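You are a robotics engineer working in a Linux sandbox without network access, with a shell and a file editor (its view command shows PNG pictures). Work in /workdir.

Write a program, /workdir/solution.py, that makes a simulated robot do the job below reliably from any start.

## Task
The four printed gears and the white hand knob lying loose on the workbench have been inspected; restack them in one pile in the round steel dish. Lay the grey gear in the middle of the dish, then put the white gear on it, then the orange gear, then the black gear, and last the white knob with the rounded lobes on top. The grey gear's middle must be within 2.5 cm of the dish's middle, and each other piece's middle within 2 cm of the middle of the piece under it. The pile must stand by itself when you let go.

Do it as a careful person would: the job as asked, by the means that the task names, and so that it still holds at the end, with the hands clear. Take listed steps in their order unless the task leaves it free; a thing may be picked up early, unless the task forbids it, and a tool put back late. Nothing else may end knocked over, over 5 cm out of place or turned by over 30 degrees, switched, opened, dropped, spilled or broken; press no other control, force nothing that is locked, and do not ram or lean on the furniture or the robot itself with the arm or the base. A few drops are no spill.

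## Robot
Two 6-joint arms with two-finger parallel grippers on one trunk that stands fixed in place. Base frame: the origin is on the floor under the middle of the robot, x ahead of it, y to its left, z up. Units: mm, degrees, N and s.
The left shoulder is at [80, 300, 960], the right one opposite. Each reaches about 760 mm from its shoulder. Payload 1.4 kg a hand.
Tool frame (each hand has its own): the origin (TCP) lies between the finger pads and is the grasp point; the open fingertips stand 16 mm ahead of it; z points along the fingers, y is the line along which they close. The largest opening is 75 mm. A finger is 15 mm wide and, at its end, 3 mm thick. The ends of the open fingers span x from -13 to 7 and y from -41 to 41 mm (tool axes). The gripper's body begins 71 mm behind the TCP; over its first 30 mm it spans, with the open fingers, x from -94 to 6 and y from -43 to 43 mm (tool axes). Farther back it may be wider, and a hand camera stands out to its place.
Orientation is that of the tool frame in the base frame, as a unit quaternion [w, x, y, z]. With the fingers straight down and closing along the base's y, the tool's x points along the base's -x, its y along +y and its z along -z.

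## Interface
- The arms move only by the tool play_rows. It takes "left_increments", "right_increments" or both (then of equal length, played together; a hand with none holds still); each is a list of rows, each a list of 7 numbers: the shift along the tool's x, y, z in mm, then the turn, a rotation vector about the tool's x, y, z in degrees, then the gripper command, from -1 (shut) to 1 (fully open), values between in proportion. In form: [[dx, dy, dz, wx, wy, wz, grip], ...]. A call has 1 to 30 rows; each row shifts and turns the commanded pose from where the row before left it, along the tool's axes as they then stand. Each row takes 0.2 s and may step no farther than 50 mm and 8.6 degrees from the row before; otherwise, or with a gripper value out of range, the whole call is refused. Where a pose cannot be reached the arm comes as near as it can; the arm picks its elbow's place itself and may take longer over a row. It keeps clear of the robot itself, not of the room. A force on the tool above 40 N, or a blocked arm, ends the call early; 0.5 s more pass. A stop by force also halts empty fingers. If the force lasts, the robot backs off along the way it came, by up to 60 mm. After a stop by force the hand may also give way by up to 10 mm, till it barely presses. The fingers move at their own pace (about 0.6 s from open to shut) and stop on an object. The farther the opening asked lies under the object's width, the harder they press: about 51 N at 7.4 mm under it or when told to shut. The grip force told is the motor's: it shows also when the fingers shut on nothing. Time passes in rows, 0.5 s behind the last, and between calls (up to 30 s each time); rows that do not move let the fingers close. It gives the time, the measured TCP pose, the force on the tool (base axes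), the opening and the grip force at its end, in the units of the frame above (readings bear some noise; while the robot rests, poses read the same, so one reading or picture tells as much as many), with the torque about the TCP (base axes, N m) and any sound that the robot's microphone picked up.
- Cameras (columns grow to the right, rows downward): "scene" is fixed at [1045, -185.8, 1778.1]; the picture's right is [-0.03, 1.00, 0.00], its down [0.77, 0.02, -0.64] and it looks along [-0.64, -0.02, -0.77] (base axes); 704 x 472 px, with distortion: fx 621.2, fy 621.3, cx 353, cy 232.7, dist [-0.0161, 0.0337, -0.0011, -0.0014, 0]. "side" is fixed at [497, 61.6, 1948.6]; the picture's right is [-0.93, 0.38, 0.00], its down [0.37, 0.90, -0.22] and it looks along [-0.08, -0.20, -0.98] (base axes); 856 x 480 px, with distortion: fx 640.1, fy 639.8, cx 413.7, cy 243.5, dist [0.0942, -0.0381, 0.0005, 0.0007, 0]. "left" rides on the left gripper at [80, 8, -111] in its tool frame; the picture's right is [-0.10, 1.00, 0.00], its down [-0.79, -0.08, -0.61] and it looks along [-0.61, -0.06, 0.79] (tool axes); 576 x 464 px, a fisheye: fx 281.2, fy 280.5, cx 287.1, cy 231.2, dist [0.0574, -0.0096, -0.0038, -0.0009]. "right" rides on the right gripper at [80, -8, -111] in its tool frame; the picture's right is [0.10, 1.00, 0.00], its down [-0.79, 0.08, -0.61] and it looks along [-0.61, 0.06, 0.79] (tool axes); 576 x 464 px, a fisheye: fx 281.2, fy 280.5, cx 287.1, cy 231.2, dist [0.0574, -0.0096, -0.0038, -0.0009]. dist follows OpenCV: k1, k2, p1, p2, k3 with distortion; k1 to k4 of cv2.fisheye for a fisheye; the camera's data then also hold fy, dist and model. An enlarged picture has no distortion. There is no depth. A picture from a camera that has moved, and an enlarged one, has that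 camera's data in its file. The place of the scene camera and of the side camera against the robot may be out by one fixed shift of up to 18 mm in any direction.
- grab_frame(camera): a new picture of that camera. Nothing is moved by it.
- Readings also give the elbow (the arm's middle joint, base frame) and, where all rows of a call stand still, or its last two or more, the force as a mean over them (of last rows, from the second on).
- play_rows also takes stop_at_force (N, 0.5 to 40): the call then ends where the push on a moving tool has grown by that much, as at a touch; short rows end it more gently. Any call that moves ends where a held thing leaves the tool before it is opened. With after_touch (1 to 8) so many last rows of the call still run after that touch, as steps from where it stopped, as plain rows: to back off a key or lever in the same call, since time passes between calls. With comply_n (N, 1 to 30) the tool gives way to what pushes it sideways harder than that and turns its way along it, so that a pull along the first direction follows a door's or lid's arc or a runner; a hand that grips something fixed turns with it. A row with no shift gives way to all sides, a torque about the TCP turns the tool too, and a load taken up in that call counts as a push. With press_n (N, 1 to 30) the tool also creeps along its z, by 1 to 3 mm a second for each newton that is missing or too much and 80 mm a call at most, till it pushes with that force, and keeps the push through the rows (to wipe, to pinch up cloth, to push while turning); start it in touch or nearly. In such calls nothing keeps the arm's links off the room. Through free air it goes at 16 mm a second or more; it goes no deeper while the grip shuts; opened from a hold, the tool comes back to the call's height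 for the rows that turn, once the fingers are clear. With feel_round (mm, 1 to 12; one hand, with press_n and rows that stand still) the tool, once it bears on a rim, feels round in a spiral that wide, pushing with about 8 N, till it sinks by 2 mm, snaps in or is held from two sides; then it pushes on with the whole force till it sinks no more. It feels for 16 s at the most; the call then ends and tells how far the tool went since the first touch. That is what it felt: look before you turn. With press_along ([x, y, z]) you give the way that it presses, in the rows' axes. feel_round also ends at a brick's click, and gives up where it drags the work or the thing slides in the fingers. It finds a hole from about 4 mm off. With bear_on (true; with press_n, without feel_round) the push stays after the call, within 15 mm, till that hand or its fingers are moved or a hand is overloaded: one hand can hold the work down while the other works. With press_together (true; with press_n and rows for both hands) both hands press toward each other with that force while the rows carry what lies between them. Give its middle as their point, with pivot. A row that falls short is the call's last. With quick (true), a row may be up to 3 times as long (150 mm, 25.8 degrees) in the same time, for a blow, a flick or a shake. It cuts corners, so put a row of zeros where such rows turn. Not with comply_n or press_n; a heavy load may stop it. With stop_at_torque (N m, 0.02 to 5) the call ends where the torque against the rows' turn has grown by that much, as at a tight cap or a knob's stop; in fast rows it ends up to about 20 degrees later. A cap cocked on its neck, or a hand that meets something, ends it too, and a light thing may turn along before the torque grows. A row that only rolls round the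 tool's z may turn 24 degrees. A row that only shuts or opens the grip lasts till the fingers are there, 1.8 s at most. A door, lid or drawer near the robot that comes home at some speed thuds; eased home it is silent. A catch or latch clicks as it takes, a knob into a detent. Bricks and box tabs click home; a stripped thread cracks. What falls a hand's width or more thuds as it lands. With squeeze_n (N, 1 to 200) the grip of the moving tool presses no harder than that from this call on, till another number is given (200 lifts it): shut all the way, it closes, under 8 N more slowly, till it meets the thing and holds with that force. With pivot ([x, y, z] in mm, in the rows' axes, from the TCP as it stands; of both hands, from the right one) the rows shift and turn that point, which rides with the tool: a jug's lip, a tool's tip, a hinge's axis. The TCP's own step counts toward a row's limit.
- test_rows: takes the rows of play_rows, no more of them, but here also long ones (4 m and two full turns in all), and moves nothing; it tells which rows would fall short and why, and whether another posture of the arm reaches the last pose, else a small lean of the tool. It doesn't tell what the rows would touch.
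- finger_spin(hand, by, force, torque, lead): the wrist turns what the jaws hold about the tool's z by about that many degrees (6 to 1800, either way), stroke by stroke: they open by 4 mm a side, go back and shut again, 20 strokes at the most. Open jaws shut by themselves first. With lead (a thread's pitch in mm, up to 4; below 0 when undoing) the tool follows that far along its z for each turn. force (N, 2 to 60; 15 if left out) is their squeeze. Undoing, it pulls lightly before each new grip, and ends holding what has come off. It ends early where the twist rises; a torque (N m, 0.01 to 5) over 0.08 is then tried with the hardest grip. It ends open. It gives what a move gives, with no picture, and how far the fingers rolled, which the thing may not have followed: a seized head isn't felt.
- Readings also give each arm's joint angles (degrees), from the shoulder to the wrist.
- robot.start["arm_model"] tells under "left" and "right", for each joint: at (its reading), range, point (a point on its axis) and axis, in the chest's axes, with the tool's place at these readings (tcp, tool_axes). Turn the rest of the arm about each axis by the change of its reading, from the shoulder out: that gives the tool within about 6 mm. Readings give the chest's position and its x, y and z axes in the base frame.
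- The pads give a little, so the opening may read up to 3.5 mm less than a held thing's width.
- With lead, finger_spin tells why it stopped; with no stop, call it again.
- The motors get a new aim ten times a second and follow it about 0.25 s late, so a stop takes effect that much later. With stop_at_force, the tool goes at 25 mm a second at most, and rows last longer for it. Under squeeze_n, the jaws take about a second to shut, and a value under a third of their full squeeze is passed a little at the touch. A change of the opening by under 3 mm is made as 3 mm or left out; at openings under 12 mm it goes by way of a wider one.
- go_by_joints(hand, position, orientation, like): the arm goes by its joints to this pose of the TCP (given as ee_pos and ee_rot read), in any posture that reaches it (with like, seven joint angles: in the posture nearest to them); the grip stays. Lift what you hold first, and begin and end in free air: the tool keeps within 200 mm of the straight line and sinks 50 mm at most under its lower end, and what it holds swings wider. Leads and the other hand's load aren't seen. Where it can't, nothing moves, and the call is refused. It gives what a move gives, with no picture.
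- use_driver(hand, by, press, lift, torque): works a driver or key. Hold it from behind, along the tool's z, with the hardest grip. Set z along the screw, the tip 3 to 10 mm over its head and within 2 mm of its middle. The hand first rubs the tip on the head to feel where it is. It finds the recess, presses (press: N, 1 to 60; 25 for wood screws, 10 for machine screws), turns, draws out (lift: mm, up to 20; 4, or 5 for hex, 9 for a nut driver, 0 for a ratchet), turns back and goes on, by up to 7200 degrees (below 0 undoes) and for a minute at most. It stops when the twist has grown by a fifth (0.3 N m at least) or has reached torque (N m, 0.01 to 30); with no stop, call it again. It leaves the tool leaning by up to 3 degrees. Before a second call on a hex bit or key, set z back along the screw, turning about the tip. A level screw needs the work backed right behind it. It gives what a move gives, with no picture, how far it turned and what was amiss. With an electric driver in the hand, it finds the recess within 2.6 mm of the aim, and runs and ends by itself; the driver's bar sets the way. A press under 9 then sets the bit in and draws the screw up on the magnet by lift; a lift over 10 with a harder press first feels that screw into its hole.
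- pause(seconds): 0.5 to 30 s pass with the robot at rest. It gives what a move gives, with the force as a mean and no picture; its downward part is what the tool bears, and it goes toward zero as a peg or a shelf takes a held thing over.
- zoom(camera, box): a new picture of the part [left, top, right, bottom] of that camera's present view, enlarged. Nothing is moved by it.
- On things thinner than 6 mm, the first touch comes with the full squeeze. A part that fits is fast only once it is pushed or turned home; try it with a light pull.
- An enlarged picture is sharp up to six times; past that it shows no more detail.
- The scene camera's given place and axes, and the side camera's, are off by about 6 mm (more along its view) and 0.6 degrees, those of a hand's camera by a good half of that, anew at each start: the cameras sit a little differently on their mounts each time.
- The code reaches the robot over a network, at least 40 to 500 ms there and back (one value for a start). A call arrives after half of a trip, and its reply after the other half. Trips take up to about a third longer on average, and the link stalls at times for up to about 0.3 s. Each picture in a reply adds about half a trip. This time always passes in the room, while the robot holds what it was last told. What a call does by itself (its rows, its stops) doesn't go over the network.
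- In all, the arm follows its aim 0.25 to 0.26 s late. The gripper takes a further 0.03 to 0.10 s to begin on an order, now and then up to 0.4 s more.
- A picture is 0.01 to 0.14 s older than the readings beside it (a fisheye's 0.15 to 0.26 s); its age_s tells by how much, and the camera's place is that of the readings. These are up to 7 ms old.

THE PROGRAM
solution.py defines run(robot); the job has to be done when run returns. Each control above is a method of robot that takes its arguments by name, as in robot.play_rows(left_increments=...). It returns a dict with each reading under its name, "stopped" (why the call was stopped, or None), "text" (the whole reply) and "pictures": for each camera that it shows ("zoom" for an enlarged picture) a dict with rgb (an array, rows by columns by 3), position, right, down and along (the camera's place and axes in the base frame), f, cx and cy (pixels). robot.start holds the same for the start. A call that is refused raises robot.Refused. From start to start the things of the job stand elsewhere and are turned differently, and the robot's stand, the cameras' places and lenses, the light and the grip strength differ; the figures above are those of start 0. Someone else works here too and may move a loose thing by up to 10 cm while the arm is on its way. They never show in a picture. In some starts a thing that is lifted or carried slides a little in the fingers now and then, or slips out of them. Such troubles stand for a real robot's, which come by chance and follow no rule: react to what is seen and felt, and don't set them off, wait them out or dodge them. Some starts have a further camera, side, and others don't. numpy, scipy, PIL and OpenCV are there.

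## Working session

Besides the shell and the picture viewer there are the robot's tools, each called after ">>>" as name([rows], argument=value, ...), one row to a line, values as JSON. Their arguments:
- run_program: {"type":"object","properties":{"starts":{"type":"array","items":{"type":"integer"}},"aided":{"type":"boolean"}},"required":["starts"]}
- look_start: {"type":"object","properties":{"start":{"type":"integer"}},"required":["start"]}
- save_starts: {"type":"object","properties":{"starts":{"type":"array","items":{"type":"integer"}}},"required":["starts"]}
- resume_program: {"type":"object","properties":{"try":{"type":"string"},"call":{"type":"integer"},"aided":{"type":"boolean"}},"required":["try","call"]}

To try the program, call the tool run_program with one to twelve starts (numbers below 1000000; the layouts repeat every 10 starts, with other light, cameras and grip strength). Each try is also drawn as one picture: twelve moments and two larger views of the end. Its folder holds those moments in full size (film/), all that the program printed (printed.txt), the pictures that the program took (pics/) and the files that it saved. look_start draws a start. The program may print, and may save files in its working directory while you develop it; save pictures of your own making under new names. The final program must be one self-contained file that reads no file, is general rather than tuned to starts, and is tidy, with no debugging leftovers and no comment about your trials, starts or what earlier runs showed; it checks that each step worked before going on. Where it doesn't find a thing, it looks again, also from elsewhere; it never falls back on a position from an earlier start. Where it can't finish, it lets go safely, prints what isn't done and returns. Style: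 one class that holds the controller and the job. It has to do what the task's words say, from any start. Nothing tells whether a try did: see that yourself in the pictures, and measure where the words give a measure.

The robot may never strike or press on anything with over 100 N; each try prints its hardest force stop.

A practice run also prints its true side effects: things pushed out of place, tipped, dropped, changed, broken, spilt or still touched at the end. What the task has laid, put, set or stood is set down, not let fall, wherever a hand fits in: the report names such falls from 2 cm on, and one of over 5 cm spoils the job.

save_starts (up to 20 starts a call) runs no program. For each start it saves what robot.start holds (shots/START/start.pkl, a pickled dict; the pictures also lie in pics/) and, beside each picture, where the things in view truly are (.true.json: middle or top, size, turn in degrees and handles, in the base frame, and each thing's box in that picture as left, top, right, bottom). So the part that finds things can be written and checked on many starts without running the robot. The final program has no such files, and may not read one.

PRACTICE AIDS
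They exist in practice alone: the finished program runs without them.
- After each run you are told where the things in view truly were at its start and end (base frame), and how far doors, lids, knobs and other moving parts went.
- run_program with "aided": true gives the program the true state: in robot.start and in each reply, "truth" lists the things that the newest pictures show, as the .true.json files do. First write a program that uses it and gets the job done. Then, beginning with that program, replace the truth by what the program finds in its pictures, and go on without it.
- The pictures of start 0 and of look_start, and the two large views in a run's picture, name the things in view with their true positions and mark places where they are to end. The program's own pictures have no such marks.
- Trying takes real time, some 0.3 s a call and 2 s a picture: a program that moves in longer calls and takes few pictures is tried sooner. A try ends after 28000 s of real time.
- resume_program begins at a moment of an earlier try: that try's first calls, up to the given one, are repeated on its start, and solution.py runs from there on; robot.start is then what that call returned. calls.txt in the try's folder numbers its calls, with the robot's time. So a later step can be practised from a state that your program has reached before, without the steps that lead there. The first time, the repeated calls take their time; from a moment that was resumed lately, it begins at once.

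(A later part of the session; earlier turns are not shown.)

>>> run_program(starts=[70,71,72,73,75,76], aided=true)

```text
start 70: the program ran to its end; ended at 376 s after 226 calls; force stops 0; side effects: scrap dish was pushed out of place; picture: runs/025_start70/film.png
truly, at the start (base frame, mm): printed gear middle [505.0, -297.0, 931.0], turned -49.0 degrees; scrap dish middle [419.0, -115.0, 941.0], turned 35.0 degrees; printed gear middle [565.0, -186.0, 931.0], turned -4.0 degrees; printed gear middle [501.0, 27.0, 931.0], turned -47.0 degrees; printed gear middle [669.0, -433.0, 931.0], turned 29.0 degrees; printed knob middle [593.0, -1.0, 934.0], turned -57.0 degrees; top bench drawer middle [631.0, -260.0, 743.0], slid to 0.0 (shut 0.0, open 380.0); middle bench drawer middle [631.0, -260.0, 603.0], slid to 0.0 (shut 0.0, open 380.0)
truly, at the end (base frame, mm): printed gear middle [471.0, -128.0, 945.0], turned -27.0 degrees; scrap dish middle [469.0, -130.0, 941.0], turned 29.0 degrees; printed gear middle [471.0, -127.0, 967.0], turned -43.0 degrees; printed gear middle [472.0, -127.0, 989.0], turned -49.0 degrees; printed gear middle [471.0, -126.0, 1011.0], turned 63.0 degrees; printed knob middle [473.0, -126.0, 1036.0], turned -40.0 degrees
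truly, parts that move: top bench drawer slides from 0 (shut) to 380 (open) mm: 0 at the start, 0 to 0 on the way, 0 at the end; middle bench drawer slides from 0 (shut) to 380 (open) mm: 0 at the start, 0 to 0 on the way, 0 at the end; cleaner pump slides from 0 (shut) to 13 (open) mm: -0 at the start, -0 to -0 on the way, -0 at the end
arranged True
Done: the pile stands in the dish.
pile 5 calls 201

start 71: the program ran to its end; ended at 297 s after 191 calls; force stops 0; side effects: none; picture: runs/025_start71/film.png
truly, at the start (base frame, mm): printed gear middle [544.0, -22.0, 931.0], turned -89.0 degrees; scrap dish middle [411.0, 88.0, 941.0], turned -40.0 degrees; printed gear middle [600.0, 47.0, 931.0], turned 125.0 degrees; printed gear middle [565.0, 203.0, 931.0], turned -109.0 degrees; printed gear middle [709.0, -140.0, 931.0], turned -161.0 degrees; printed knob middle [680.0, 228.0, 934.0], turned 175.0 degrees; pliers middle [565.0, -3.0, 712.0], turned -40.0 degrees; cross screwdriver middle [675.0, 67.0, 719.0], turned -47.0 degrees; top bench drawer middle [666.0, -13.0, 743.0], slid to 0.0 (shut 0.0, open 380.0)
truly, at the end (base frame, mm): printed gear middle [501.0, 95.0, 945.0], turned -65.0 degrees; scrap dish middle [504.0, 98.0, 941.0], turned -39.0 degrees; printed gear middle [619.0, 9.0, 931.0], turned 96.0 degrees; printed gear middle [565.0, 203.0, 931.0], turned -109.0 degrees; printed gear middle [709.0, -140.0, 931.0], turned -161.0 degrees; printed knob middle [680.0, 228.0, 934.0], turned 175.0 degrees
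truly, parts that move: top bench drawer slides from 0 (shut) to 380 (open) mm: 0 at the start, 0 to 0 on the way, 0 at the end; middle bench drawer slides from 0 (shut) to 380 (open) mm: 0 at the start, 0 to 0 on the way, 0 at the end
Setback: the dish is not where it was.
arranged True
Setback: the pile is out of reach.
Setback: the pile is out of reach.
Setback: the pile is out of reach.
Setback: the pile is out of reach.
Setback: the pile is out of reach.
Setback: the pile is out of reach.
Setback: the pile is out of reach.
Setback: the pile is out of reach.
Setback: the pile is out of reach.
Setback: the pile is out of reach.
Not done: still to be stacked: white gear, orange gear, black gear, knob.
pile 1 calls 143

start 72: the program ran to its end; ended at 401 s after 228 calls; force stops 0; side effects: scrap dish was pushed out of place; picture: runs/025_start72/film.png
truly, at the start (base frame, mm): printed gear middle [475.0, -361.0, 931.0], turned -71.0 degrees; scrap dish middle [391.0, -234.0, 941.0], turned -123.0 degrees; printed gear middle [585.0, -205.0, 931.0], turned 94.0 degrees; printed gear middle [453.0, -21.0, 931.0], turned 11.0 degrees; printed gear middle [651.0, -403.0, 931.0], turned -33.0 degrees; printed knob middle [553.0, -79.0, 934.0], turned -6.0 degrees; top bench drawer middle [595.0, -296.0, 743.0], slid to 0.0 (shut 0.0, open 380.0); middle bench drawer middle [595.0, -296.0, 603.0], slid to 0.0 (shut 0.0, open 380.0)
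truly, at the end (base frame, mm): printed gear middle [476.0, -219.0, 945.0], turned -64.0 degrees; scrap dish middle [479.0, -220.0, 941.0], turned -119.0 degrees; printed gear middle [477.0, -218.0, 967.0], turned 60.0 degrees; printed gear middle [479.0, -219.0, 989.0], turned -13.0 degrees; printed gear middle [479.0, -220.0, 1011.0], turned -13.0 degrees; printed knob middle [480.0, -219.0, 1036.0], turned -8.0 degrees; pliers middle [494.0, -286.0, 712.0], turned -40.0 degrees
truly, parts that move: top bench drawer slides from 0 (shut) to 380 (open) mm: 0 at the start, 0 to 0 on the way, 0 at the end; middle bench drawer slides from 0 (shut) to 380 (open) mm: 0 at the start, 0 to 0 on the way, 0 at the end; cleaner pump slides from 0 (shut) to 13 (open) mm: -0 at the start, -0 to -0 on the way, -0 at the end
arranged True
Done: the pile stands in the dish.
pile 5 calls 203

start 73: the program ran to its end; ended at 413 s after 286 calls; force stops 0; side effects: none; picture: runs/025_start73/film.png
truly, at the start (base frame, mm): printed gear middle [544.0, 165.0, 931.0], turned 146.0 degrees; scrap dish middle [479.0, 312.0, 941.0], turned 57.0 degrees; printed gear middle [697.0, 304.0, 931.0], turned 139.0 degrees; printed gear middle [559.0, 523.0, 931.0], turned 38.0 degrees; printed gear middle [672.0, 63.0, 931.0], turned -78.0 degrees; printed knob middle [617.0, 406.0, 934.0], turned 140.0 degrees
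truly, at the end (base frame, mm): printed gear middle [477.0, 312.0, 945.0], turned 162.0 degrees; scrap dish middle [479.0, 312.0, 941.0], turned 57.0 degrees; printed gear middle [476.0, 312.0, 967.0], turned 162.0 degrees; printed gear middle [477.0, 310.0, 989.0], turned 14.0 degrees; printed gear middle [477.0, 311.0, 1011.0], turned -57.0 degrees; printed knob middle [477.0, 310.0, 1036.0], turned 142.0 degrees
truly, parts that move: top bench drawer slides from 0 (shut) to 380 (open) mm: 0 at the start, 0 to 0 on the way, 0 at the end; cleaner pump slides from 0 (shut) to 13 (open) mm: -0 at the start, -0 to -0 on the way, -0 at the end; middle bench drawer slides from 0 (shut) to 380 (open) mm: 0 at the start, 0 to 0 on the way, 0 at the end
arranged True
Done: the pile stands in the dish.
pile 5 calls 235

start 75: the program ran to its end; ended at 468 s after 283 calls; force stops 0; side effects: scrap dish was pushed out of place; picture: runs/025_start75/film.png
truly, at the start (base frame, mm): printed gear middle [465.0, -371.0, 931.0], turned 54.0 degrees; scrap dish middle [362.0, -208.0, 941.0], turned -48.0 degrees; printed gear middle [556.0, -214.0, 931.0], turned 75.0 degrees; printed gear middle [545.0, 67.0, 931.0], turned 126.0 degrees; printed gear middle [677.0, -390.0, 931.0], turned 92.0 degrees; printed knob middle [533.0, -41.0, 934.0], turned 25.0 degrees; top bench drawer middle [595.0, -296.0, 743.0], slid to 0.0 (shut 0.0, open 380.0); middle bench drawer middle [595.0, -296.0, 603.0], slid to 0.0 (shut 0.0, open 380.0)
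truly, at the end (base frame, mm): printed gear middle [499.0, -267.0, 945.0], turned 11.0 degrees; scrap dish middle [500.0, -267.0, 941.0], turned -41.0 degrees; printed gear middle [499.0, -265.0, 967.0], turned 119.0 degrees; printed gear middle [500.0, -264.0, 989.0], turned 94.0 degrees; printed gear middle [501.0, -265.0, 1011.0], turned 93.0 degrees; printed knob middle [502.0, -267.0, 1036.0], turned 0.0 degrees; pliers middle [494.0, -286.0, 712.0], turned -40.0 degrees
truly, parts that move: top bench drawer slides from 0 (shut) to 380 (open) mm: 0 at the start, 0 to 0 on the way, 0 at the end; middle bench drawer slides from 0 (shut) to 380 (open) mm: 0 at the start, 0 to 0 on the way, 0 at the end; cleaner pump slides from 0 (shut) to 13 (open) mm: -0 at the start, -0 to -0 on the way, -0 at the end; desk lamp switch slides from 0 (shut) to 2 (open) mm: -0 at the start, -0 to -0 on the way, -0 at the end
Setback: the dish is not where it was.
arranged True
Done: the pile stands in the dish.
pile 5 calls 245

start 76: the program ran to its end; ended at 403 s after 264 calls; force stops 0; side effects: scrap dish was pushed out of place; picture: runs/025_start76/film.png
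truly, at the start (base frame, mm): printed gear middle [481.0, -325.0, 931.0], turned -135.0 degrees; scrap dish middle [375.0, -208.0, 941.0], turned -137.0 degrees; printed gear middle [547.0, -275.0, 931.0], turned -23.0 degrees; printed gear middle [491.0, -78.0, 931.0], turned -6.0 degrees; printed gear middle [634.0, -455.0, 931.0], turned 93.0 degrees; printed knob middle [594.0, -49.0, 934.0], turned -132.0 degrees; top bench drawer middle [595.0, -296.0, 743.0], slid to 0.0 (shut 0.0, open 380.0); middle bench drawer middle [595.0, -296.0, 603.0], slid to 0.0 (shut 0.0, open 380.0)
truly, at the end (base frame, mm): printed gear middle [451.0, -228.0, 945.0], turned -176.0 degrees; scrap dish middle [450.0, -227.0, 941.0], turned -142.0 degrees; printed gear middle [451.0, -228.0, 967.0], turned -75.0 degrees; printed gear middle [449.0, -227.0, 989.0], turned -12.0 degrees; printed gear middle [450.0, -227.0, 1011.0], turned 118.0 degrees; printed knob middle [450.0, -226.0, 1036.0], turned -138.0 degrees; pliers middle [494.0, -286.0, 712.0], turned -40.0 degrees; top bench drawer middle [595.0, -296.0, 743.0], slid to 0.0 (shut 0.0, open 380.0)
truly, parts that move: top bench drawer slides from 0 (shut) to 380 (open) mm: 0 at the start, 0 to 0 on the way, 0 at the end; middle bench drawer slides from 0 (shut) to 380 (open) mm: 0 at the start, 0 to 0 on the way, 0 at the end; cleaner pump slides from 0 (shut) to 13 (open) mm: -0 at the start, -0 to -0 on the way, -0 at the end
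arranged True
Done: the pile stands in the dish.
pile 5 calls 239
```

```bash
cd /workdir; ls; ls runs | tail -8; cat build.sh; wc -l src/*.py; cat runs/025_start71/log.txt | head -80
```

```text
build.sh
ed.py
exp1.py
exp2.py
exp3.py
exp4.py
exp_base.py
kin.py
lib.py
mont.py
mounts.pkl
pics
rect.py
runs
shots
show.py
solution.py
src
start0
sumry.py
t1.py
t10.py
t10b.py
t11.py
t12.py
t13.py
t14.py
t15.py
t16.py
t17.py
t18.py
t19.py
t2.py
t20.py
t21.py
t22.py
t23.py
t24.py
t25.py
t26.py
t3.py
t4.py
t5.py
t6.py
t7.out
t7.py
t8.py
t9.py
v
024_start67
024_start68
025_start70
025_start71
025_start72
025_start73
025_start75
025_start76
#!/bin/sh
# dev build (with logging subclass); "./build.sh final" strips the notes
cd /workdir
if [ "$1" = final ]; then cat src/[a-n]_*.py | python3 -c "
import sys,re
s=sys.stdin.read()
s=s.replace('    def note(self, *args):\n        pass\n\n','')
s=re.sub(r'^ *self\.note\(.*\n','',s,flags=re.M)
sys.stdout.write(s)" > solution.py
elif [ "$1" = modes ]; then cat src/[a-z]_*.py src/zz_modes.py > solution.py
else cat src/[a-z]_*.py > solution.py; fi
python3 -c "import ast;ast.parse(open('solution.py').read())"; python3 -m pyflakes solution.py 2>/dev/null; wc -l solution.py
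  106 src/a_geom.py
   78 src/b_cam.py
  128 src/c_shape.py
  189 src/d_fit.py
   68 src/e_kin.py
   78 src/f_plan.py
  761 src/n_ctl.py
   40 src/z_dbg.py
   24 src/zz_hard.py
   33 src/zz_modes.py
 1505 total
2 103   move left [ 296.1  460.7 1041.5] err [-0.   0.2 -0.6  0.  -0.1  0. ]
3 104   move right [ 294.2 -448.1 1040.2] err [ 0.8 -0.3 -0.3 -0.3 -0.   0.1]
4 106   move left [ 281.2  455.  1029.9] err [ 0.8  0.7 -1.2 -0.2  0.5  0.3]
5 108   move right [ 214.9 -521.1 1029.9] err [ 2.3 -0.3  0.3 -0.   0.3  0.3]
6 108 TRUTH [(544, -22, 931, 0), (504, 99, 941, 0), (600, 47, 931, 0), (565, 203, 931, 0), (709, -140, 931, 0), (680, 228, 934, 0)]
7 108 bench dish [497.3  92.7 918. ] 0.5  #0
7 108 tint dish [496.2  91.  920. ] 0.0  
8 108 bench knob [671.1 223.3 916.3] 0.63  #1
8 108 tint knob [668.3 219.4 920. ] 0.0  
9 108 bench grey gear [ 701.9 -143.7  919.6] 0.76  #2
10 108 bench grey gear [537.7 -26.  916.3] 0.72  #3
11 108 bench grey gear [594.3  43.8 915.5] 0.7  #4
12 108 bench grey gear [ 255.6 -243.5  919.3] 0.1  #5
13 108 bench grey gear [329.5 625.1 920.1] 0.07  #6
14 108 bench grey gear [519.3 162.8 919.6] 0.07  #7
15 108 bench grey gear [302.7 733.5 919.5] 0.08  #8
16 108 bench grey gear [345.7 673.  918.1] 0.12  #9
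17 108 bench grey gear [557.7 198.1 914.9] 0.66  #10
17 108 tint black gear [ 701.6 -143.9  920. ] 1.49  
17 108 tint grey gear [535.7 -28.5 920. ] 1.37  
17 108 tint white gear [591.4  40.4 920. ] 1.05  
17 108 tint orange gear [554.8 193.  920. ] 6.61  
17 108 plan grey gear [530.4 -30.2 948.1] 0.56 lean 39 head 18 
19 131   move right [ 530.4  -30.2 1008.4] err [ 2.2 -0.7  2.1  0.2 -0.6 -0.6]
21 132 fingers None [1.9 1.1 0.4] 0.8  
21 132 locate grey gear [543.2 -10.2 930.6] 0.62 d [ 7.5 18.3 10.6] tilt [ 3.9 -1.3] #11
21 132 plan grey gear [530.4 -30.2 948.1] 0.56 lean 39 head 18 
22 139   move right [530.4 -30.2 984.1] err [ 1.1 -1.3 -7.9 -0.9  0.7 -0.1]
23 140   move right [530.4 -30.2 970.1] err [ 1.8 -1.  -9.9 -1.   0.8 -0.1]
25 141 locate grey gear [535.9 -28.3 921.8] 0.62 d [0.2 0.2 1.8] tilt [ 0.2 -0.1] #12
26 143    nudge [-1.6  1.1  3.8] got [-2.7  0.7  2. ] F [0.8, 0.1, -1.0] J3 63.1
27 144    nudge [ 0.9  0.3 -6.4] got [ 1.6  0.7 -0.8] F [4.9, 3.2, 1.9] J3 63.4
28 144    nudge [-0.4 -0.2 -6. ] got [-1.1  0.3 -7.6] F [9.6, 6.5, 2.9] J3 65.0
29 145    nudge [ 0.5 -0.5 -3. ] got [-0.2  0.2 -3.3] F [9.2, 5.2, 2.2] J3 65.7
31 146 locate grey gear [536.  -28.9 919.6] 0.6 d [ 0.3 -0.4 -0.4] tilt [-0.  0.] #13
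31 146 grip grey gear [12.8 -0.5 25.8] 0.9  
33 150    nudge [ 0.  0. 13.] got [-2.4 -1.3 11.4] F [-3.0, -1.7, -4.3] J3 63.4
35 151 load grey gear [532.7 -28.4 931.7] 0.62 inhand [ 2.8  0.1 12.5] tilt [0.2 0.5] gap 22.4 #14
35 151 direct grey gear [0. 0. 0.] 3.44  
35 151 relay grey gear [568.2 -53.9 920. ] 3.63  
36 158   move right [ 474.3   71.  1015.6] err [ 1.  -2.5 -4.3 -0.9  0.4 -0.4]
38 159 locate dish [498.2  99.  918.3] 0.41 d [ 2.   8.1 -1.7] tilt [ 0.9 -0.4] #15
38 159 load grey gear [477.5  65.2 985. ] 0.61 inhand [ 2.8  0.  12.7] tilt [-1.7  0.7] gap 22.4 #16
39 162   move right [487.5  83.  986.7] err [ 0.6 -2.7 -3.7 -0.7  0.1  0.1]
40 163   move right [492.1  87.3 980.7] err [ 0.4 -1.   0.2 -0.2 -0.5  0.2]
42 164 locate dish [492.1  86.7 926.2] 0.51 d [-4.2 -4.2  6.2] tilt [-0.8 -0.7] #17
42 164 load grey gear [501.3  93.8 946. ] 0.65 inhand [ 2.8  0.1 12.6] tilt [0.6 0.2] gap 22.4 #18
43 167    nudge [-5.1 -2.9 -1.2] got [-5.1 -3.6 -7. ] F [7.6, 6.7, 2.9] J3 28.8
44 168    nudge [ 0.6  1.3 -3. ] got [ 0.2  0.7 -4.3] F [1.6, 0.6, -0.5] J3 29.6
46 169 locate dish [497.   91.4 920.2] 0.49 d [0.8 0.4 0.2] tilt [-0.1 -0.2] #19
46 169 load grey gear [494.9  89.5 934.3] 0.66 inhand [ 2.8  0.  12.7] tilt [-1.2  1.9] gap 22.4 #20
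46 169 down grey gear [-1.3 -1.4  0.3] 2.27  
48 173    nudge [ 0.  0. 10.] got [-0.3 -0.5 23. ] F [-7.3, -7.6, -3.5] J3 26.6
49 174    nudge [0. 0. 8.] got [ 0.8 -0.6  2.2] F [3.4, 3.4, 2.3] J3 24.1
51 175 locate grey gear [496.9  90.6 935.3] 0.6 d [2.  1.1 1.3] tilt [0.1 0.4] #21
51 175 under dish [496.5  91.  921.1] 0.5 d [0.2 0.  1.1] tilt [ 0.1 -0.2] #22
51 175 plan white gear [588.7  33.4 946.2] 11.85 lean 55 head 69 
52 180   move right [ 566.2   18.6 1006.7] err [-1.5  1.8  2.7 -0.2 -0.5 -0.2]
54 181 fingers None [-0.2 -0.1 -0. ] 0.76  
54 181 locate white gear [596.2  29.9 919.5] 0.66 d [  4.7 -10.4  -0.5] tilt [-1.  -2.3] #23
54 181 plan white gear [588.7  33.4 946.2] 9.57 lean 55 head 69 
55 188   move right [580.2  27.9 988.7] err [-3.5  2.8  3.3  0.2  0.1  0.4]
56 189   move right [588.7  33.4 968.2] err [-3.9  1.8  2.6  0.1  0.2  0.2]
58 190 locate white gear [591.9  41.1 920.6] 0.61 d [0.5 0.8 0.6] tilt [ 0.  -0.1] #24
59 192    nudge [ 4.3 -1.  -4.9] got [ 5.7  1.2 -2.2] F [2.3, 1.2, 1.9] J3 31.9
60 193    nudge [-1.4 -2.2 -3.5] got [ -1.4  -2.7 -15.9] F [5.9, 3.3, 1.8] J3 33.8
61 194    nudge [0.  0.5 6. ] got [ 1.8  1.1 17.2] F [6.4, 2.0, 2.4] J3 31.3
62 195    nudge [-1.8 -0.6 -4.3] got [-2.6 -2.5 -7.7] F [-13.3, -4.4, -2.5] J3 32.0
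63 196    nudge [0.8 1.9 0.3] got [1.8 2.4 1. ] F [-0.4, -0.9, 2.6] J3 30.6
64 197    nudge [-0.8 -0.4 -8.7] got [  0.9  -0.3 -16.1] F [6.0, 3.1, 1.9] J3 33.1
65 198    nudge [-1.5 -0.2 -2.1] got [-3.7 -1.   3.4] F [-3.4, -0.7, -2.4] J3 34.0
66 199    nudge [ 1.4  0.6 -3. ] got [1.7 0.7 1.1] F [-8.3, -3.9, -2.5] J3 33.6
67 199    nudge [ 0.1  0.1 -3. ] got [ 3.6  1.6 -4.8] F [10.0, 4.3, 2.0] J3 34.5
69 200 locate white gear [591.4  41.2 919.8] 0.55 d [-0.   0.8 -0.2] tilt [-0.7  0.4] #25
69 200 grip white gear [18.2  2.9 19.9] 0.85  
71 204    nudge [ 0.  0. 13.] got [-2.5 -1.6 13.9] F [7.3, 2.7, 1.6] J3 31.9
73 205 load white gear [591.3  37.1 931.9] 0.53 inhand [ 5.1  0.1 12. ] tilt [-3.7  1.2] gap 22.7 #26
73 205 direct white gear [0. 0. 0.] 84.8  
73 205 relay white gear [nan nan nan] inf  
73 205 SETBACK RuntimeError: the pile is out of reach
```

```bash
cd /workdir; cat src/n_ctl.py
```

```text
# ---------------------------------------------------------------- the robot and the job

class GearStacker:
    """Keeps a map of the things in the scene camera's frame, and locates each hand in that map by what
    its own camera sees. A step that fails raises RuntimeError, and the job goes on from a fresh survey."""

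    def __init__(self, robot):
        self.robot, self.reading = robot, robot.start
        self.cameras = [name for name in ("scene", "side") if name in robot.start["pictures"]]
        self.offsets = {}
        self.arms = [self.make_arm("left", 1), self.make_arm("right", -1)]
        self.poses = {}
        self.pile = []
        self.bench_spots = []

    def make_arm(self, name, side):
        start = self.robot.start
        chest = make_pose(start["chest position"], np.array(start["chest axes"]).T)
        arm = SimpleNamespace(name=name, side=side, linkage=make_linkage(start["arm_model"][name], chest),
                              shift=np.zeros(3), doubted_shift=np.zeros(3), twist=np.eye(4), opening=FULL_GAP,
                              load=None, in_hand=None, origin=None, mount_support=0.0, anchored=False, parked=False)
        arm.command = self.read_pose(arm)
        picture = start["pictures"][name]
        arm.mount = inverse(arm.command) @ make_pose(picture["position"], camera_axes(picture).T)
        return arm

    # ---- readings

    def read_pose(self, arm):
        w, x, y, z = self.reading[f"{arm.name}_ee_rot"]
        return make_pose(self.reading[f"{arm.name}_ee_pos"], Rotation.from_quat([x, y, z, w]).as_matrix())

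    def tool(self, arm):
        return self.as_mapped(arm, self.read_pose(arm))

    @staticmethod
    def as_mapped(arm, read):
        """The tool's pose in the map when the arm reads a pose."""
        return shifted(read @ arm.twist, arm.shift)

    @staticmethod
    def as_read(arm, tool):
        """The pose that the arm reads when its tool is at a pose of the map."""
        return shifted(tool, -arm.shift) @ inverse(arm.twist)

    def gap(self, arm):
        return self.reading[f"{arm.name}_finger_gap"]

    def obstacles(self, *leave_out):
        tubes = [obstacle(SHAPES[name], pose) for name, pose in self.poses.items() if name not in leave_out]
        return np.array(tubes).reshape(-1, 5)

    @staticmethod
    def bulk(arm):
        """Points on the hand and on what it holds, in the tool frame."""
        if not arm.load:
            return hand_points(arm.side, arm.opening)
        shape = SHAPES[arm.load]
        return np.vstack([hand_points(arm.side, 2 * shape.hub_radius), apply(arm.in_hand, shape.edges[::6, :3])])

    # ---- moving

    def play(self, arm, commands, rest=0):
        """Leads the commanded pose through some poses that lie no more than a row apart."""
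        commands = list(commands)
        commands += [commands[-1] if commands else arm.command] * rest
        grip = 2 * arm.opening / FULL_GAP - 1
        arm.parked = False
        self.offsets.pop(arm.name, None)
        for first in range(0, len(commands), 30):
            chain = [arm.command] + commands[first:first + 30]
            steps = [inverse(a) @ b for a, b in zip(chain, chain[1:])]
            rows = [np.r_[step[:3, 3], turn_vector(step[:3, :3]), grip].tolist() for step in steps]
            self.reading = self.robot.play_rows(**{f"{arm.name}_increments": rows})
            if self.reading["stopped"]:
                arm.command = self.read_pose(arm)
                raise RuntimeError(f"the {arm.name} arm stopped: {self.reading['stopped']}")
            arm.command = chain[-1]

    def set_opening(self, arm, opening):
        arm.opening = opening
        self.play(arm, [], rest=1)

    def reachable(self, arm, pose, spare):
        return self.as_mapped(arm, within_reach(arm.linkage, self.as_read(arm, pose), spare))

    def move(self, arm, *waypoints, pace=18.0):
        """Goes straight from one pose of the map to the next, at `pace` mm a row, easing in and out."""
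        chain = [arm.command] + [within_reach(arm.linkage, self.as_read(arm, pose)) for pose in waypoints]
        errors = np.array([pose_error(a, b) for a, b in zip(chain, chain[1:])])
        swings = abs(np.diff([joint_angles(arm.linkage, pose)[0] for pose in chain], axis=0)).max(1)
        lengths, turns = np.linalg.norm(errors.reshape(-1, 2, 3), axis=2).T
        rows = np.max([lengths / pace, turns / 4, swings / 4], 0)
        marks = np.r_[0, np.cumsum(rows + 1e-6)]
        eased = np.sin(np.linspace(0, np.pi / 2, int(marks[-1]) + 3)[1:]) ** 2
        places = np.interp(marks[-1] * eased, marks, range(len(chain)))
        legs = np.minimum(places.astype(int), len(rows) - 1)
        self.play(arm, [within_reach(arm.linkage, blend(chain[leg], chain[leg + 1], place - leg))
                        for leg, place in zip(legs, places)])

    def travel(self, arm, goal, margin=25.0):
        """Goes to a pose, or as low over it as is safe, rising over whatever is in the way."""
        start, bulk, obstacles = self.tool(arm), self.bulk(arm), self.obstacles()
        error = pose_error(start, goal)
        length = np.linalg.norm(error[:2]) + 2.5 * np.linalg.norm(error[3:])
        floor = BENCH + 15 + (DISH.height if length > 60 else 0)
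        shares = np.linspace(0, 1, int(length / 12) + 2)
        path = [blend(start, goal, share) for share in shares]
        for _ in range(2):
            clouds = [apply(pose, bulk) for pose in path]
            lifts = [max(lift_to_clear(cloud, obstacles, margin), floor - cloud[:, 2].min()) for cloud in clouds]
            lifts = (np.array(lifts) - 1.2 * length * abs(shares[:, None] - shares)).max(1)
            path = [self.reachable(arm, shifted(pose, lift * UP), 7.0) for pose, lift in zip(path, lifts)]
        self.move(arm, *path)

    def nudge(self, arm, error):
        """Changes the tool's pose by a little (mm and degrees, base axes) without the shoulder joint."""
        angles = joint_angles(arm.linkage, arm.command)[0]
        length, sideways, angle = (np.linalg.norm(part) for part in (error[:3], error[:2], error[3:]))
        count = int(max(length / 6, sideways / 3, angle / 2)) + 1
        commands = []
        for _ in range(count):
            angles = angles + np.clip(fine_step(arm.linkage, angles, error / count), -3, 3)
            commands.append(within_reach(arm.linkage, tool_pose(arm.linkage, angles)))
            angles = joint_angles(arm.linkage, commands[-1])[0]
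        self.play(arm, commands)

    def align(self, arm, goal):
        """Nudges the tool until it stands at a pose in free air."""
        for _ in range(8):
            tool = self.tool(arm)
            error = pose_error(tool, goal)
            roll = error[3:] @ np.cross(tool[:3, 1], UP)
            if np.linalg.norm(error[:2]) < 1.5 and abs(error[2]) < 6 and abs(roll) < 1:
                return
            self.nudge(arm, error * [1, 1, 0.6, 1, 1, 1])

    def lower(self, arm, goal):
        """Nudges the tool down to a position, or until something has clearly held it back."""
        held_back = 0.0
        for _ in range(16):
            before = self.tool(arm)[:3, 3]
            left = before[2] - goal[2]
            if left < 0.6 + 0.15 * held_back or held_back > 14:
                return
            step = max(0.5 * left, min(left + 0.7, 3.0))
            self.nudge(arm, np.r_[0.8 * (goal - before)[:2], -step, 0, 0, 0])
            held_back = max(0.0, held_back + step + self.tool(arm)[2, 3] - before[2])

    def rise(self, arm, height):
        """Nudges the tool straight up by at least that height."""
        goal = self.tool(arm)[2, 3] + height
        for _ in range(4):
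            left = goal - self.tool(arm)[2, 3]
            if left > 0:
                self.nudge(arm, np.r_[0, 0, left + 7, 0, 0, 0])

    def park(self, arm, choice=0):
        """Draws an arm back to where it hides the least from the scene camera."""
        eye = self.lens("scene")["position"]
        watched = np.array([pose[:3, 3] for pose in self.poses.values()] or bench_grid(200) * [1, 0.15, 1])
        options = []
        for heading in arm.side * np.array([35.0, 55.0, 75.0]):
            pose = make_pose(arm.linkage.column + turn([0, 0, heading]) @ [270, 0, 70], tool_rotation(heading, 15))
            options.append((-min(sight_gaps(arm_balls(arm.linkage, pose), watched, eye).min(), 110), pose))
        self.travel(arm, sorted(options, key=FIRST)[choice % len(options)][1], margin=35)
        arm.parked = True

    # ---- pictures

    def arm_of(self, camera):
        return next((arm for arm in self.arms if arm.name == camera), None)

    def placed(self, camera, picture):
        """A picture with its camera's place and axes as they stand in the map."""
        arm = self.arm_of(camera)
        if arm:
            right, down, along, position = (self.tool(arm) @ arm.mount)[:3].T
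            picture = dict(picture, position=position, right=right, down=down, along=along)
        return dict(picture, position=np.add(picture["position"], self.offsets.get(camera, 0.0)))

    def lens(self, camera):
        return self.placed(camera, self.robot.start["pictures"][camera])

    def overview(self, camera):
        return self.placed(camera, self.robot.grab_frame(camera=camera)["pictures"][camera])

    def close_up(self, camera, centres, radius):
        """An enlarged picture of what lies within a radius of some points."""
        lens = self.lens(camera)
        ball = radius * unit(np.array(list(itertools.product((-1, 0, 1), repeat=3)), float))
        pixels = project(lens, (np.reshape(centres, (-1, 1, 3)) + ball).reshape(-1, 3))
        size = np.array(lens["rgb"].shape[1::-1])
        low = np.clip(pixels.min(0), 0, size - 40)
        high = np.clip(pixels.max(0), low + 40, size)
        reply = self.robot.zoom(camera=camera, box=np.r_[low, high].astype(int).tolist())
        return self.placed(camera, reply["pictures"]["zoom"])

    def screens(self, name, arm=None):
        """A test for which points of a thing are hidden from an arm's camera, or else from a fixed one."""
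        bodies = [(SHAPES[other], pose) for other, pose in self.poses.items() if other != name]
        if arm and arm.load not in (None, name):
            bodies.append((SHAPES[arm.load], self.tool(arm) @ arm.in_hand))
        balls = np.vstack([arm_balls(each.linkage, self.read_pose(each)) + each.shift for each in self.arms])
        tool = self.tool(arm) if arm else None

        def hide(points, eye):
            if not len(points):
                return np.zeros(0, bool)
            hidden = hidden_by_fingers(tool, self.gap(arm), points, eye) if arm else sight_gaps(balls, points, eye) < 35
            for shape, pose in bodies:
                if sight_gaps(middle(shape, pose)[None], points, eye).min() < shape.radius + 8:
                    hidden |= hidden_by(shape, pose, points, eye)
            return hidden
        return hide

    # ---- making the map

    def find_on_bench(self, camera, name, guess, reach):
        """Looks closely for a thing that stands on the bench near a guess. Returns its pose or None."""
        shape = SHAPES[name]
        picture = self.close_up(camera, middle(shape, guess), shape.radius + reach + 30)
        hide = self.screens(name, self.arm_of(camera))
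        pose, support = fit_shape(picture, shape, guess, reach, hide=hide, slack=STANDING)
        self.note("bench", name, picture, pose, support)
        distance = min(np.linalg.norm(pose[:3, 3] - arm.linkage.column) for arm in self.arms)
        if support < 0.36 or distance > (680 if shape is DISH else 850):
            return None
        pose = turned(pose, turn_between(pose[:3, 2], UP))
        on_bench, in_dish = (at_height(pose, shape, picture["position"], level + shape.height / 2)
                             for level in (BENCH, BENCH + DISH.floor))
        if shape is not DISH and "dish" in self.poses and level_distance(in_dish, self.poses["dish"]) < DISH.wall:
            return in_dish
        self.bench_spots.append(on_bench[:3, 3])
        return on_bench

    def is_known(self, pose, eye):
        """Whether the line of sight to a pose leads to a piece that is in the map already."""
        middles = [middle(SHAPES[name], self.poses[name]) for name in ORDER if name in self.poses]
        return sight_gaps(np.array(middles), middle(GEAR, pose)[None], eye)[0] < 22

    def register(self, camera):
        """Shifts a camera in the map so that it agrees on a known thing near the middle of its view."""
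        lens = self.lens(camera)
        standing = [name for name in self.poses if name not in self.pile]
        standing.sort(key=lambda name: angle_between(self.poses[name][:3, 3] - lens["position"], lens["along"]))
        for name in standing[:3]:
            seen = self.find_on_bench(camera, name, self.poses[name], 40)
            if seen is not None and level_distance(seen, self.poses[name]) < 55:
                self.offsets[camera] = self.offsets.get(camera, 0) + (self.poses[name] - seen)[:3, 3]
                return

    def search(self, camera):
        """Adds to the map those missing things that a camera shows on the bench."""
        if camera != "scene":
            self.register(camera)
        picture = self.overview(camera)
        dishes, knobs, gears = bench_candidates(picture, [DISH, KNOB, GEAR])
        for names, candidates in ((["dish"], dishes[:3]), (["knob"], knobs[:4]), (list(TINTS), gears[:10])):
            names = [name for name in names if name not in self.poses]
            found, taken = [], [self.poses[name] for name in ORDER if name in self.poses and names != ["dish"]]
            for guess in candidates:
                if len(found) < len(names) and not (taken and self.is_known(guess, picture["position"])):
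                    pose = self.find_on_bench(camera, names[0], guess, 12)
                    if pose is not None and all(level_distance(pose, other) > 36 for other in found + taken):
                        found.append(pose)
            misfit = np.zeros((len(found), len(names)))
            if found and names[0] in TINTS:
                spots, hide = [pose[:3, 3] for pose in found], self.screens(None, self.arm_of(camera))
                misfit = np.array([tint_misfits(gear_tint(picture, pose, spots, hide), names) for pose in found])
            for i, j in zip(*linear_sum_assignment(misfit)):
                self.note("tint", names[j], None, found[i], misfit[i, j])
                if misfit[i, j] < 20:
                    self.poses[names[j]] = found[i]

    def is_on_pile(self, camera, name):
        shape, known = SHAPES[name], self.poses[name]
        if camera != "scene":
            self.register(camera)
        picture = self.close_up(camera, middle(shape, known), 70)
        pose, support = fit_shape(picture, shape, known, 8, hide=self.screens(name), slack=STANDING)
        self.note("pile", name, picture, pose, support)
        aside = sight_gaps(middle(shape, known)[None], middle(shape, pose)[None], picture["position"])[0]
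< truncated lines 284-472 >
...l.max(0)[0])))
        spots = np.reshape([(*spot, BENCH) for spot in grid if cv2.pointPolygonTest(hull, spot, True) > -10], (-1, 3))
        solid = self.obstacles(name)
        solid[:, 2] = -np.inf
        return spots[obstacle_gaps(spots, solid)[0].min(1) > SHAPES[name].radius + 12]

    def resting_spot(self, arm):
        """A free spot for the held piece, near to where it was taken from."""
        spots = sorted(self.free_spots(arm.load), key=lambda spot: np.linalg.norm(spot - arm.origin))
        return min(spots[:8], key=lambda spot: self.plan_release(arm, spot)[0], default=arm.origin)

    def handiest(self, name, spots, cost_of):
        """Of some spots, each with a cost of bringing a piece there, the one from which it is stacked
        most easily. Returns the whole cost and the spot."""
        stacking, best = self.stacking_costs(name), (np.inf, None)
        for cost, spot in sorted(((cost_of(spot), spot) for spot in spots), key=FIRST):
            if cost + min(stacking.values()) + 0.5 < best[0] and cost < IMPOSSIBLE:
                taking = self.grip_options(name, make_pose(spot))
                best = min(best, (cost + min(taking[key][0] + stacking[key] for key in taking), spot), key=FIRST)
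        return best

    def press_options(self, name, arms):
        """The ways (cost, arm, tool pose) to press shut fingertips on the hub of a piece, best first."""
        top, obstacles, options = apply(self.poses[name], SHAPES[name].height * UP), self.obstacles(name), []
        for arm, lean, roll in itertools.product(arms, (28, 40, 50, 56, 60, 64, 67, 70), (-80, -55, 55, 80)):
            cost, tool = self.best_heading(arm, top, lambda heading: hub_press(top, heading, lean, roll),
                                           hand_points(arm.side, 0), obstacles)
            options.append((cost, arm, tool))
        return sorted(options, key=FIRST)

    def plan_slide(self, name, arms):
        """The arm and tool pose that press on a piece, and the spot to which they best slide it, or None."""
        start, obstacles, presses = self.poses[name][:3, 3], self.obstacles(name), self.press_options(name, arms)[:12]
        least_gaps = np.minimum(obstacle_gaps(start[None], obstacles)[0] - 1, SHAPES[name].radius + 4)

        def best_press(spot):
            way = np.outer(np.linspace(0.2, 1, 5), (spot - start) * [1, 1, 0])
            if (obstacle_gaps(start + way, obstacles)[0] < least_gaps).any():
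                return np.inf, None, None
            options = []
            for cost, arm, press in presses:
                bulk = hand_points(arm.side, 0)
                worst = max(self.awkwardness(arm, shifted(press, shift), bulk, obstacles, 0.0) for shift in way)
                options.append((cost / 5 + worst + np.linalg.norm(way[-1]) / 50, arm, press))
            return min(options, key=FIRST)
        spots = [spot for spot in self.free_spots(name) if 20 < np.linalg.norm(spot - start) < 180]
        goal = self.handiest(name, spots, lambda spot: best_press(spot)[0])[1]
        return *(presses[0] if goal is None else best_press(goal))[1:], goal

    def pile_top(self):
        """The thing that the next piece goes on, and the spot where its foot goes."""
        name = self.pile[-1] if self.pile else "dish"
        return name, apply(self.poses[name], (SHAPES[name].height if self.pile else DISH.floor) * UP)

    # ---- taking a piece

    def visit(self, arm, name, pose):
        """Brings the open hand to a pose over a piece, and finds out from there where it is. Where the gear
        that it sees might as well be a neighbour, the tint decides."""
        for other in self.arms:
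            if other is not arm and not other.parked:
                self.park(other)
        arm.opening = FULL_GAP
        self.travel(arm, pose, margin=30)
        picture = self.calibrate(arm, self.hand_picture(arm, name, 80))
        seen, found = self.sight(arm, picture, name, 36 if arm.anchored else 50), name
        gears = [gear for gear in TINTS if gear in self.poses and gear not in self.pile
                 and (gear == name or level_distance(self.poses[gear], seen) < 45)]
        if name in gears and len(gears) > 1:
            tint = gear_tint(picture, seen, [seen[:3, 3]], self.screens(name, arm)) - HAND_SHADE
            found = gears[np.argmin(tint_misfits(tint, gears) - 4 * (np.array(gears) == name))]
            self.note("shade", found, None, make_pose([*100 * tint, 0]), tint_misfits(tint, [name])[0])
        self.anchor(arm, found, seen)
        if found != name:
            self.locate(arm, self.placed(arm.name, picture), name, 20)

    def draw_near(self, name):
        """Slides a piece that cannot be gripped where it is to a better spot, with a fingertip on its hub."""
        arm, press, _ = self.plan_slide(name, self.arms)
        self.visit(arm, name, shifted(press, 50 * UP))
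        _, press, spot = self.plan_slide(name, [arm])
        self.note("plan", name, None, press, self.awkwardness(arm, press, hand_points(arm.side, 0), self.obstacles(name), 1))
        if spot is None:
            raise RuntimeError(f"the {name} is out of reach")
        arm.opening = 0.0
        self.travel(arm, shifted(press, 30 * UP), margin=12)
        self.move(arm, shifted(press, 18 * UP))
        self.locate(arm, self.hand_picture(arm, name), name, 12)
        aim = shifted(press, pose_error(self.tool(arm), press)[:3] * [1, 1, 0])
        for _ in range(4):
            self.move(arm, aim, pace=5)
            aim = shifted(aim, -7 * UP)
            if self.tool(arm)[2, 3] < press[2, 3] + 5:
                break
        slide = (spot - self.poses[name][:3, 3]) * [1, 1, 0]
        self.note("slide", name, None, make_pose(slide), 0)
        self.move(arm, aim, shifted(aim, slide), pace=5)
        self.poses[name] = shifted(self.poses[name], slide)
        self.move(arm, shifted(press, slide + 40 * UP))

    def reach_hub(self, arm, name):
        """Lowers the open fingers onto a piece's face, either side of its hub. Tells whether they are there."""
        shape, frame = SHAPES[name], unspun(self.poses[name])
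        tool = inverse(frame) @ self.tool(arm)
        grip = frame @ hub_grip(shape, heading_of(tool), angle_between(tool[:3, 2], -UP))
        self.align(arm, shifted(grip, (shape.height - shape.body_top + 6) * UP))
        self.lower(arm, grip[:3, 3] - UP)
        self.locate(arm, self.hand_picture(arm, name), name, 8)
        in_hand = inverse(self.tool(arm)) @ self.poses[name]
        self.note("grip", name, None, in_hand, hub_share(shape, in_hand))
        return hub_share(shape, in_hand) >= 0.7 and abs(apply(in_hand, shape.height * UP)[1]) < 4

    def pick(self, name):
        """Takes a piece by its hub and lifts it. Returns the arm, or None if it cannot be gripped there."""
        shape = SHAPES[name]
        hub = shape.height - shape.body_top
        cost, arm, grip = self.plan_grip(name, self.arms)
        self.note("plan", name, None, grip, cost)
        if cost < 4 * IMPOSSIBLE:
            self.visit(arm, name, shifted(grip, 55 * UP))
            cost, _, grip = self.plan_grip(name, [arm])
            self.note("plan", name, None, grip, cost)
        if cost > IMPOSSIBLE / 2:
            return None
        arm.opening = 2 * shape.hub_radius + 18
        self.travel(arm, shifted(grip, (hub + 26) * UP), margin=12)
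        self.move(arm, shifted(grip, (hub + 12) * UP))
        self.locate(arm, self.hand_picture(arm, name), name, 12)
        for _ in range(4):
            if self.reach_hub(arm, name):
                self.set_opening(arm, 0.0)
                if abs(self.gap(arm) - 2 * shape.hub_radius + 1) < 3:
                    arm.load, arm.origin = name, self.poses[name][:3, 3]
                    arm.in_hand = inverse(self.tool(arm)) @ self.poses.pop(name)
                    self.rise(arm, 6)
                    self.inspect_load(arm, self.hand_picture(arm))
                    return arm
                self.set_opening(arm, 2 * shape.hub_radius + 18)
            self.rise(arm, hub)
        raise RuntimeError(f"the fingers did not get round the hub of the {name}")

    # ---- setting a piece down

    def bring_over(self, arm, spot, height):
        """Nudges the held piece to stand level at a height over a spot."""
        held = self.tool(arm) @ arm.in_hand
        rotation = turn_between(held[:3, 2], UP)
        self.align(arm, turned(shifted(self.tool(arm), spot + height * UP - held[:3, 3]), rotation))

    def set_on(self, arm, spot):
        self.lower(arm, self.tool(arm)[:3, 3] + spot - (self.tool(arm) @ arm.in_hand)[:3, 3])

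    def let_go(self, arm, level):
        """Frees the piece that now stands on a level. The fingers open wide only when off its face."""
        shape, held = SHAPES[arm.load], self.tool(arm) @ arm.in_hand
        self.poses[arm.load] = make_pose([*held[:2, 3], level], turn_between(held[:3, 2], UP) @ held[:3, :3])
        arm.load = None
        self.set_opening(arm, 2 * shape.hub_radius + 4)
        self.rise(arm, 3)
        arm.opening += 14
        self.rise(arm, max(1.0, level + shape.height + 22 - self.tool(arm)[2, 3]))

    def set_aside(self, arm, spot):
        """Sets the held piece down on a free spot."""
        goal = self.plan_release(arm, spot)[1]
        self.travel(arm, shifted(goal, 30 * UP))
        self.move(arm, shifted(goal, 20 * UP))
        self.bring_over(arm, spot, 12)
        self.set_on(arm, spot - 10 * UP)
        self.let_go(arm, spot[2])

    def look_down(self, arm, base, reach):
        """Measures both the held piece and the thing that it goes on. Returns the piece's pose."""
        self.inspect_load(arm, self.locate(arm, self.hand_picture(arm, base, 45 + reach), base, reach))
        return self.tool(arm) @ arm.in_hand

    def seat(self, arm):
        """Stands the held piece on the pile, and returns once it is seen to rest there, centred and level."""
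        base, spot = self.pile_top()
        self.travel(arm, shifted(self.plan_release(arm, spot, 2.0)[1], 32 * UP))
        self.look_down(arm, base, 36)
        for attempt in range(6):
            if attempt % 2 == 0:
                goal = self.plan_release(arm, spot, 2.0)[1]
                self.travel(arm, shifted(goal, 24 * UP), margin=12)
                self.move(arm, shifted(goal, 18 * UP))
                self.look_down(arm, base, 10)
            self.bring_over(arm, spot, 10)
            self.set_on(arm, spot)
            held = self.look_down(arm, base, 8)
            offset, gap = np.linalg.norm(held[:2, 3] - spot[:2]), held[2, 3] - spot[2]
            self.note("down", arm.load, None, shifted(held, -spot), angle_between(held[:3, 2], UP))
            leeway = (1 + attempt / 5) * (1 if self.pile else 2)
            if offset < 2.2 * leeway and gap < 1.0 * leeway and angle_between(held[:3, 2], UP) < 3 * leeway:
                return
            self.rise(arm, 5)
        raise RuntimeError(f"the {arm.load} did not come to rest on the {base}")

    def stack(self, arm):
        """Puts the held piece on the pile. Returns how far it then stands from the middle of what is under it."""
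        name, (base, spot) = arm.load, self.pile_top()
        self.seat(arm)
        self.pile.append(name)
        self.let_go(arm, spot[2])
        picture = self.locate(arm, self.hand_picture(arm, base, 62), name, 10)
        hide = self.screens(base, arm)
        seen, support = fit_shape(picture, SHAPES[base], self.poses[base], 10, hide=hide, slack=LEVEL)
        self.note("under", base, picture, seen, support)
        if support > 0.28:
            self.poses[name] = shifted(self.poses[name], (self.poses[base] - seen)[:3, 3] * [1, 1, 0])
        return level_distance(self.poses[name], self.poses[base])

    # ---- the job

    def advance(self):
        """Takes the next piece a step further: nearer, to a spot for a better grip, or onto the pile."""
        name = ORDER[len(self.pile)]
        arm = next((arm for arm in self.arms if arm.load), None) or self.pick(name)
        if arm is None:
            self.draw_near(name)
            return
        direct = self.plan_release(arm, self.pile_top()[1], 2.0)[0]
        self.note("direct", name, None, np.eye(4), direct)
        if direct > min(self.stacking_costs(name).values()) + REGRIP_COST:
            cost, spot = self.handiest(name, self.free_spots(name), lambda spot: self.plan_release(arm, spot)[0])
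            self.note("relay", name, None, make_pose(spot), cost)
            if cost < direct:
                self.set_aside(arm, spot)
                return
        if direct > 2 * IMPOSSIBLE:
            raise RuntimeError("the pile is out of reach")
        if self.stack(arm) > (7 if len(self.pile) > 1 else 15):
            self.pile.pop()

    def lift_hands(self):
        """Lifts the hands clear of the bench, with nothing in them but a piece that is still held."""
        self.reading = self.robot.pause(seconds=1.0)
        for arm in self.arms:
            if arm.load and self.gap(arm) < 8:
                print(f"The {arm.load} slipped out of the fingers.")
                self.poses[arm.load] = self.tool(arm) @ arm.in_hand
                arm.load = None
            if not arm.load and self.gap(arm) > arm.opening + 8:
                self.set_opening(arm, min(FULL_GAP, self.gap(arm) + 12))
            if not arm.parked:
                self.move(arm, shifted(self.tool(arm), max(10.0, BENCH + 95 - self.tool(arm)[2, 3]) * UP))

    def work(self):
        """Surveys the bench and stacks what is left. Tells whether the survey showed the finished pile."""
        self.survey()
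        if self.pile == ORDER:
            return True
        for _ in range(2 * len(ORDER)):
            if self.pile != ORDER:
                self.advance()
        return False

    def withdraw(self):
        for arm in self.arms:
            if arm.load:
                self.set_aside(arm, self.resting_spot(arm))
            self.park(arm)
        return True

    def persist(self, step, attempts):
        """Repeats a step, each time from lifted hands, until it tells that it is done."""
        for _ in range(attempts):
            try:
                self.lift_hands()
                if step():
                    return True
            except (RuntimeError, ValueError, LookupError, cv2.error, self.robot.Refused) as setback:
                print(f"Setback: {setback}.")
                self.note("setback", None, None, None, 0)
        return False

    def note(self, *args):
        pass

    def run(self):
        if self.persist(self.work, 10):
            print("Done: the pile stands in the dish.")
            return
        self.persist(self.withdraw, 2)
        left = ORDER[len(self.pile):]
        print("Not done: " + (f"still to be stacked: {', '.join(left)}." if left else "the last check of the pile."))


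def run(robot):
    GearStacker(robot).run()
```

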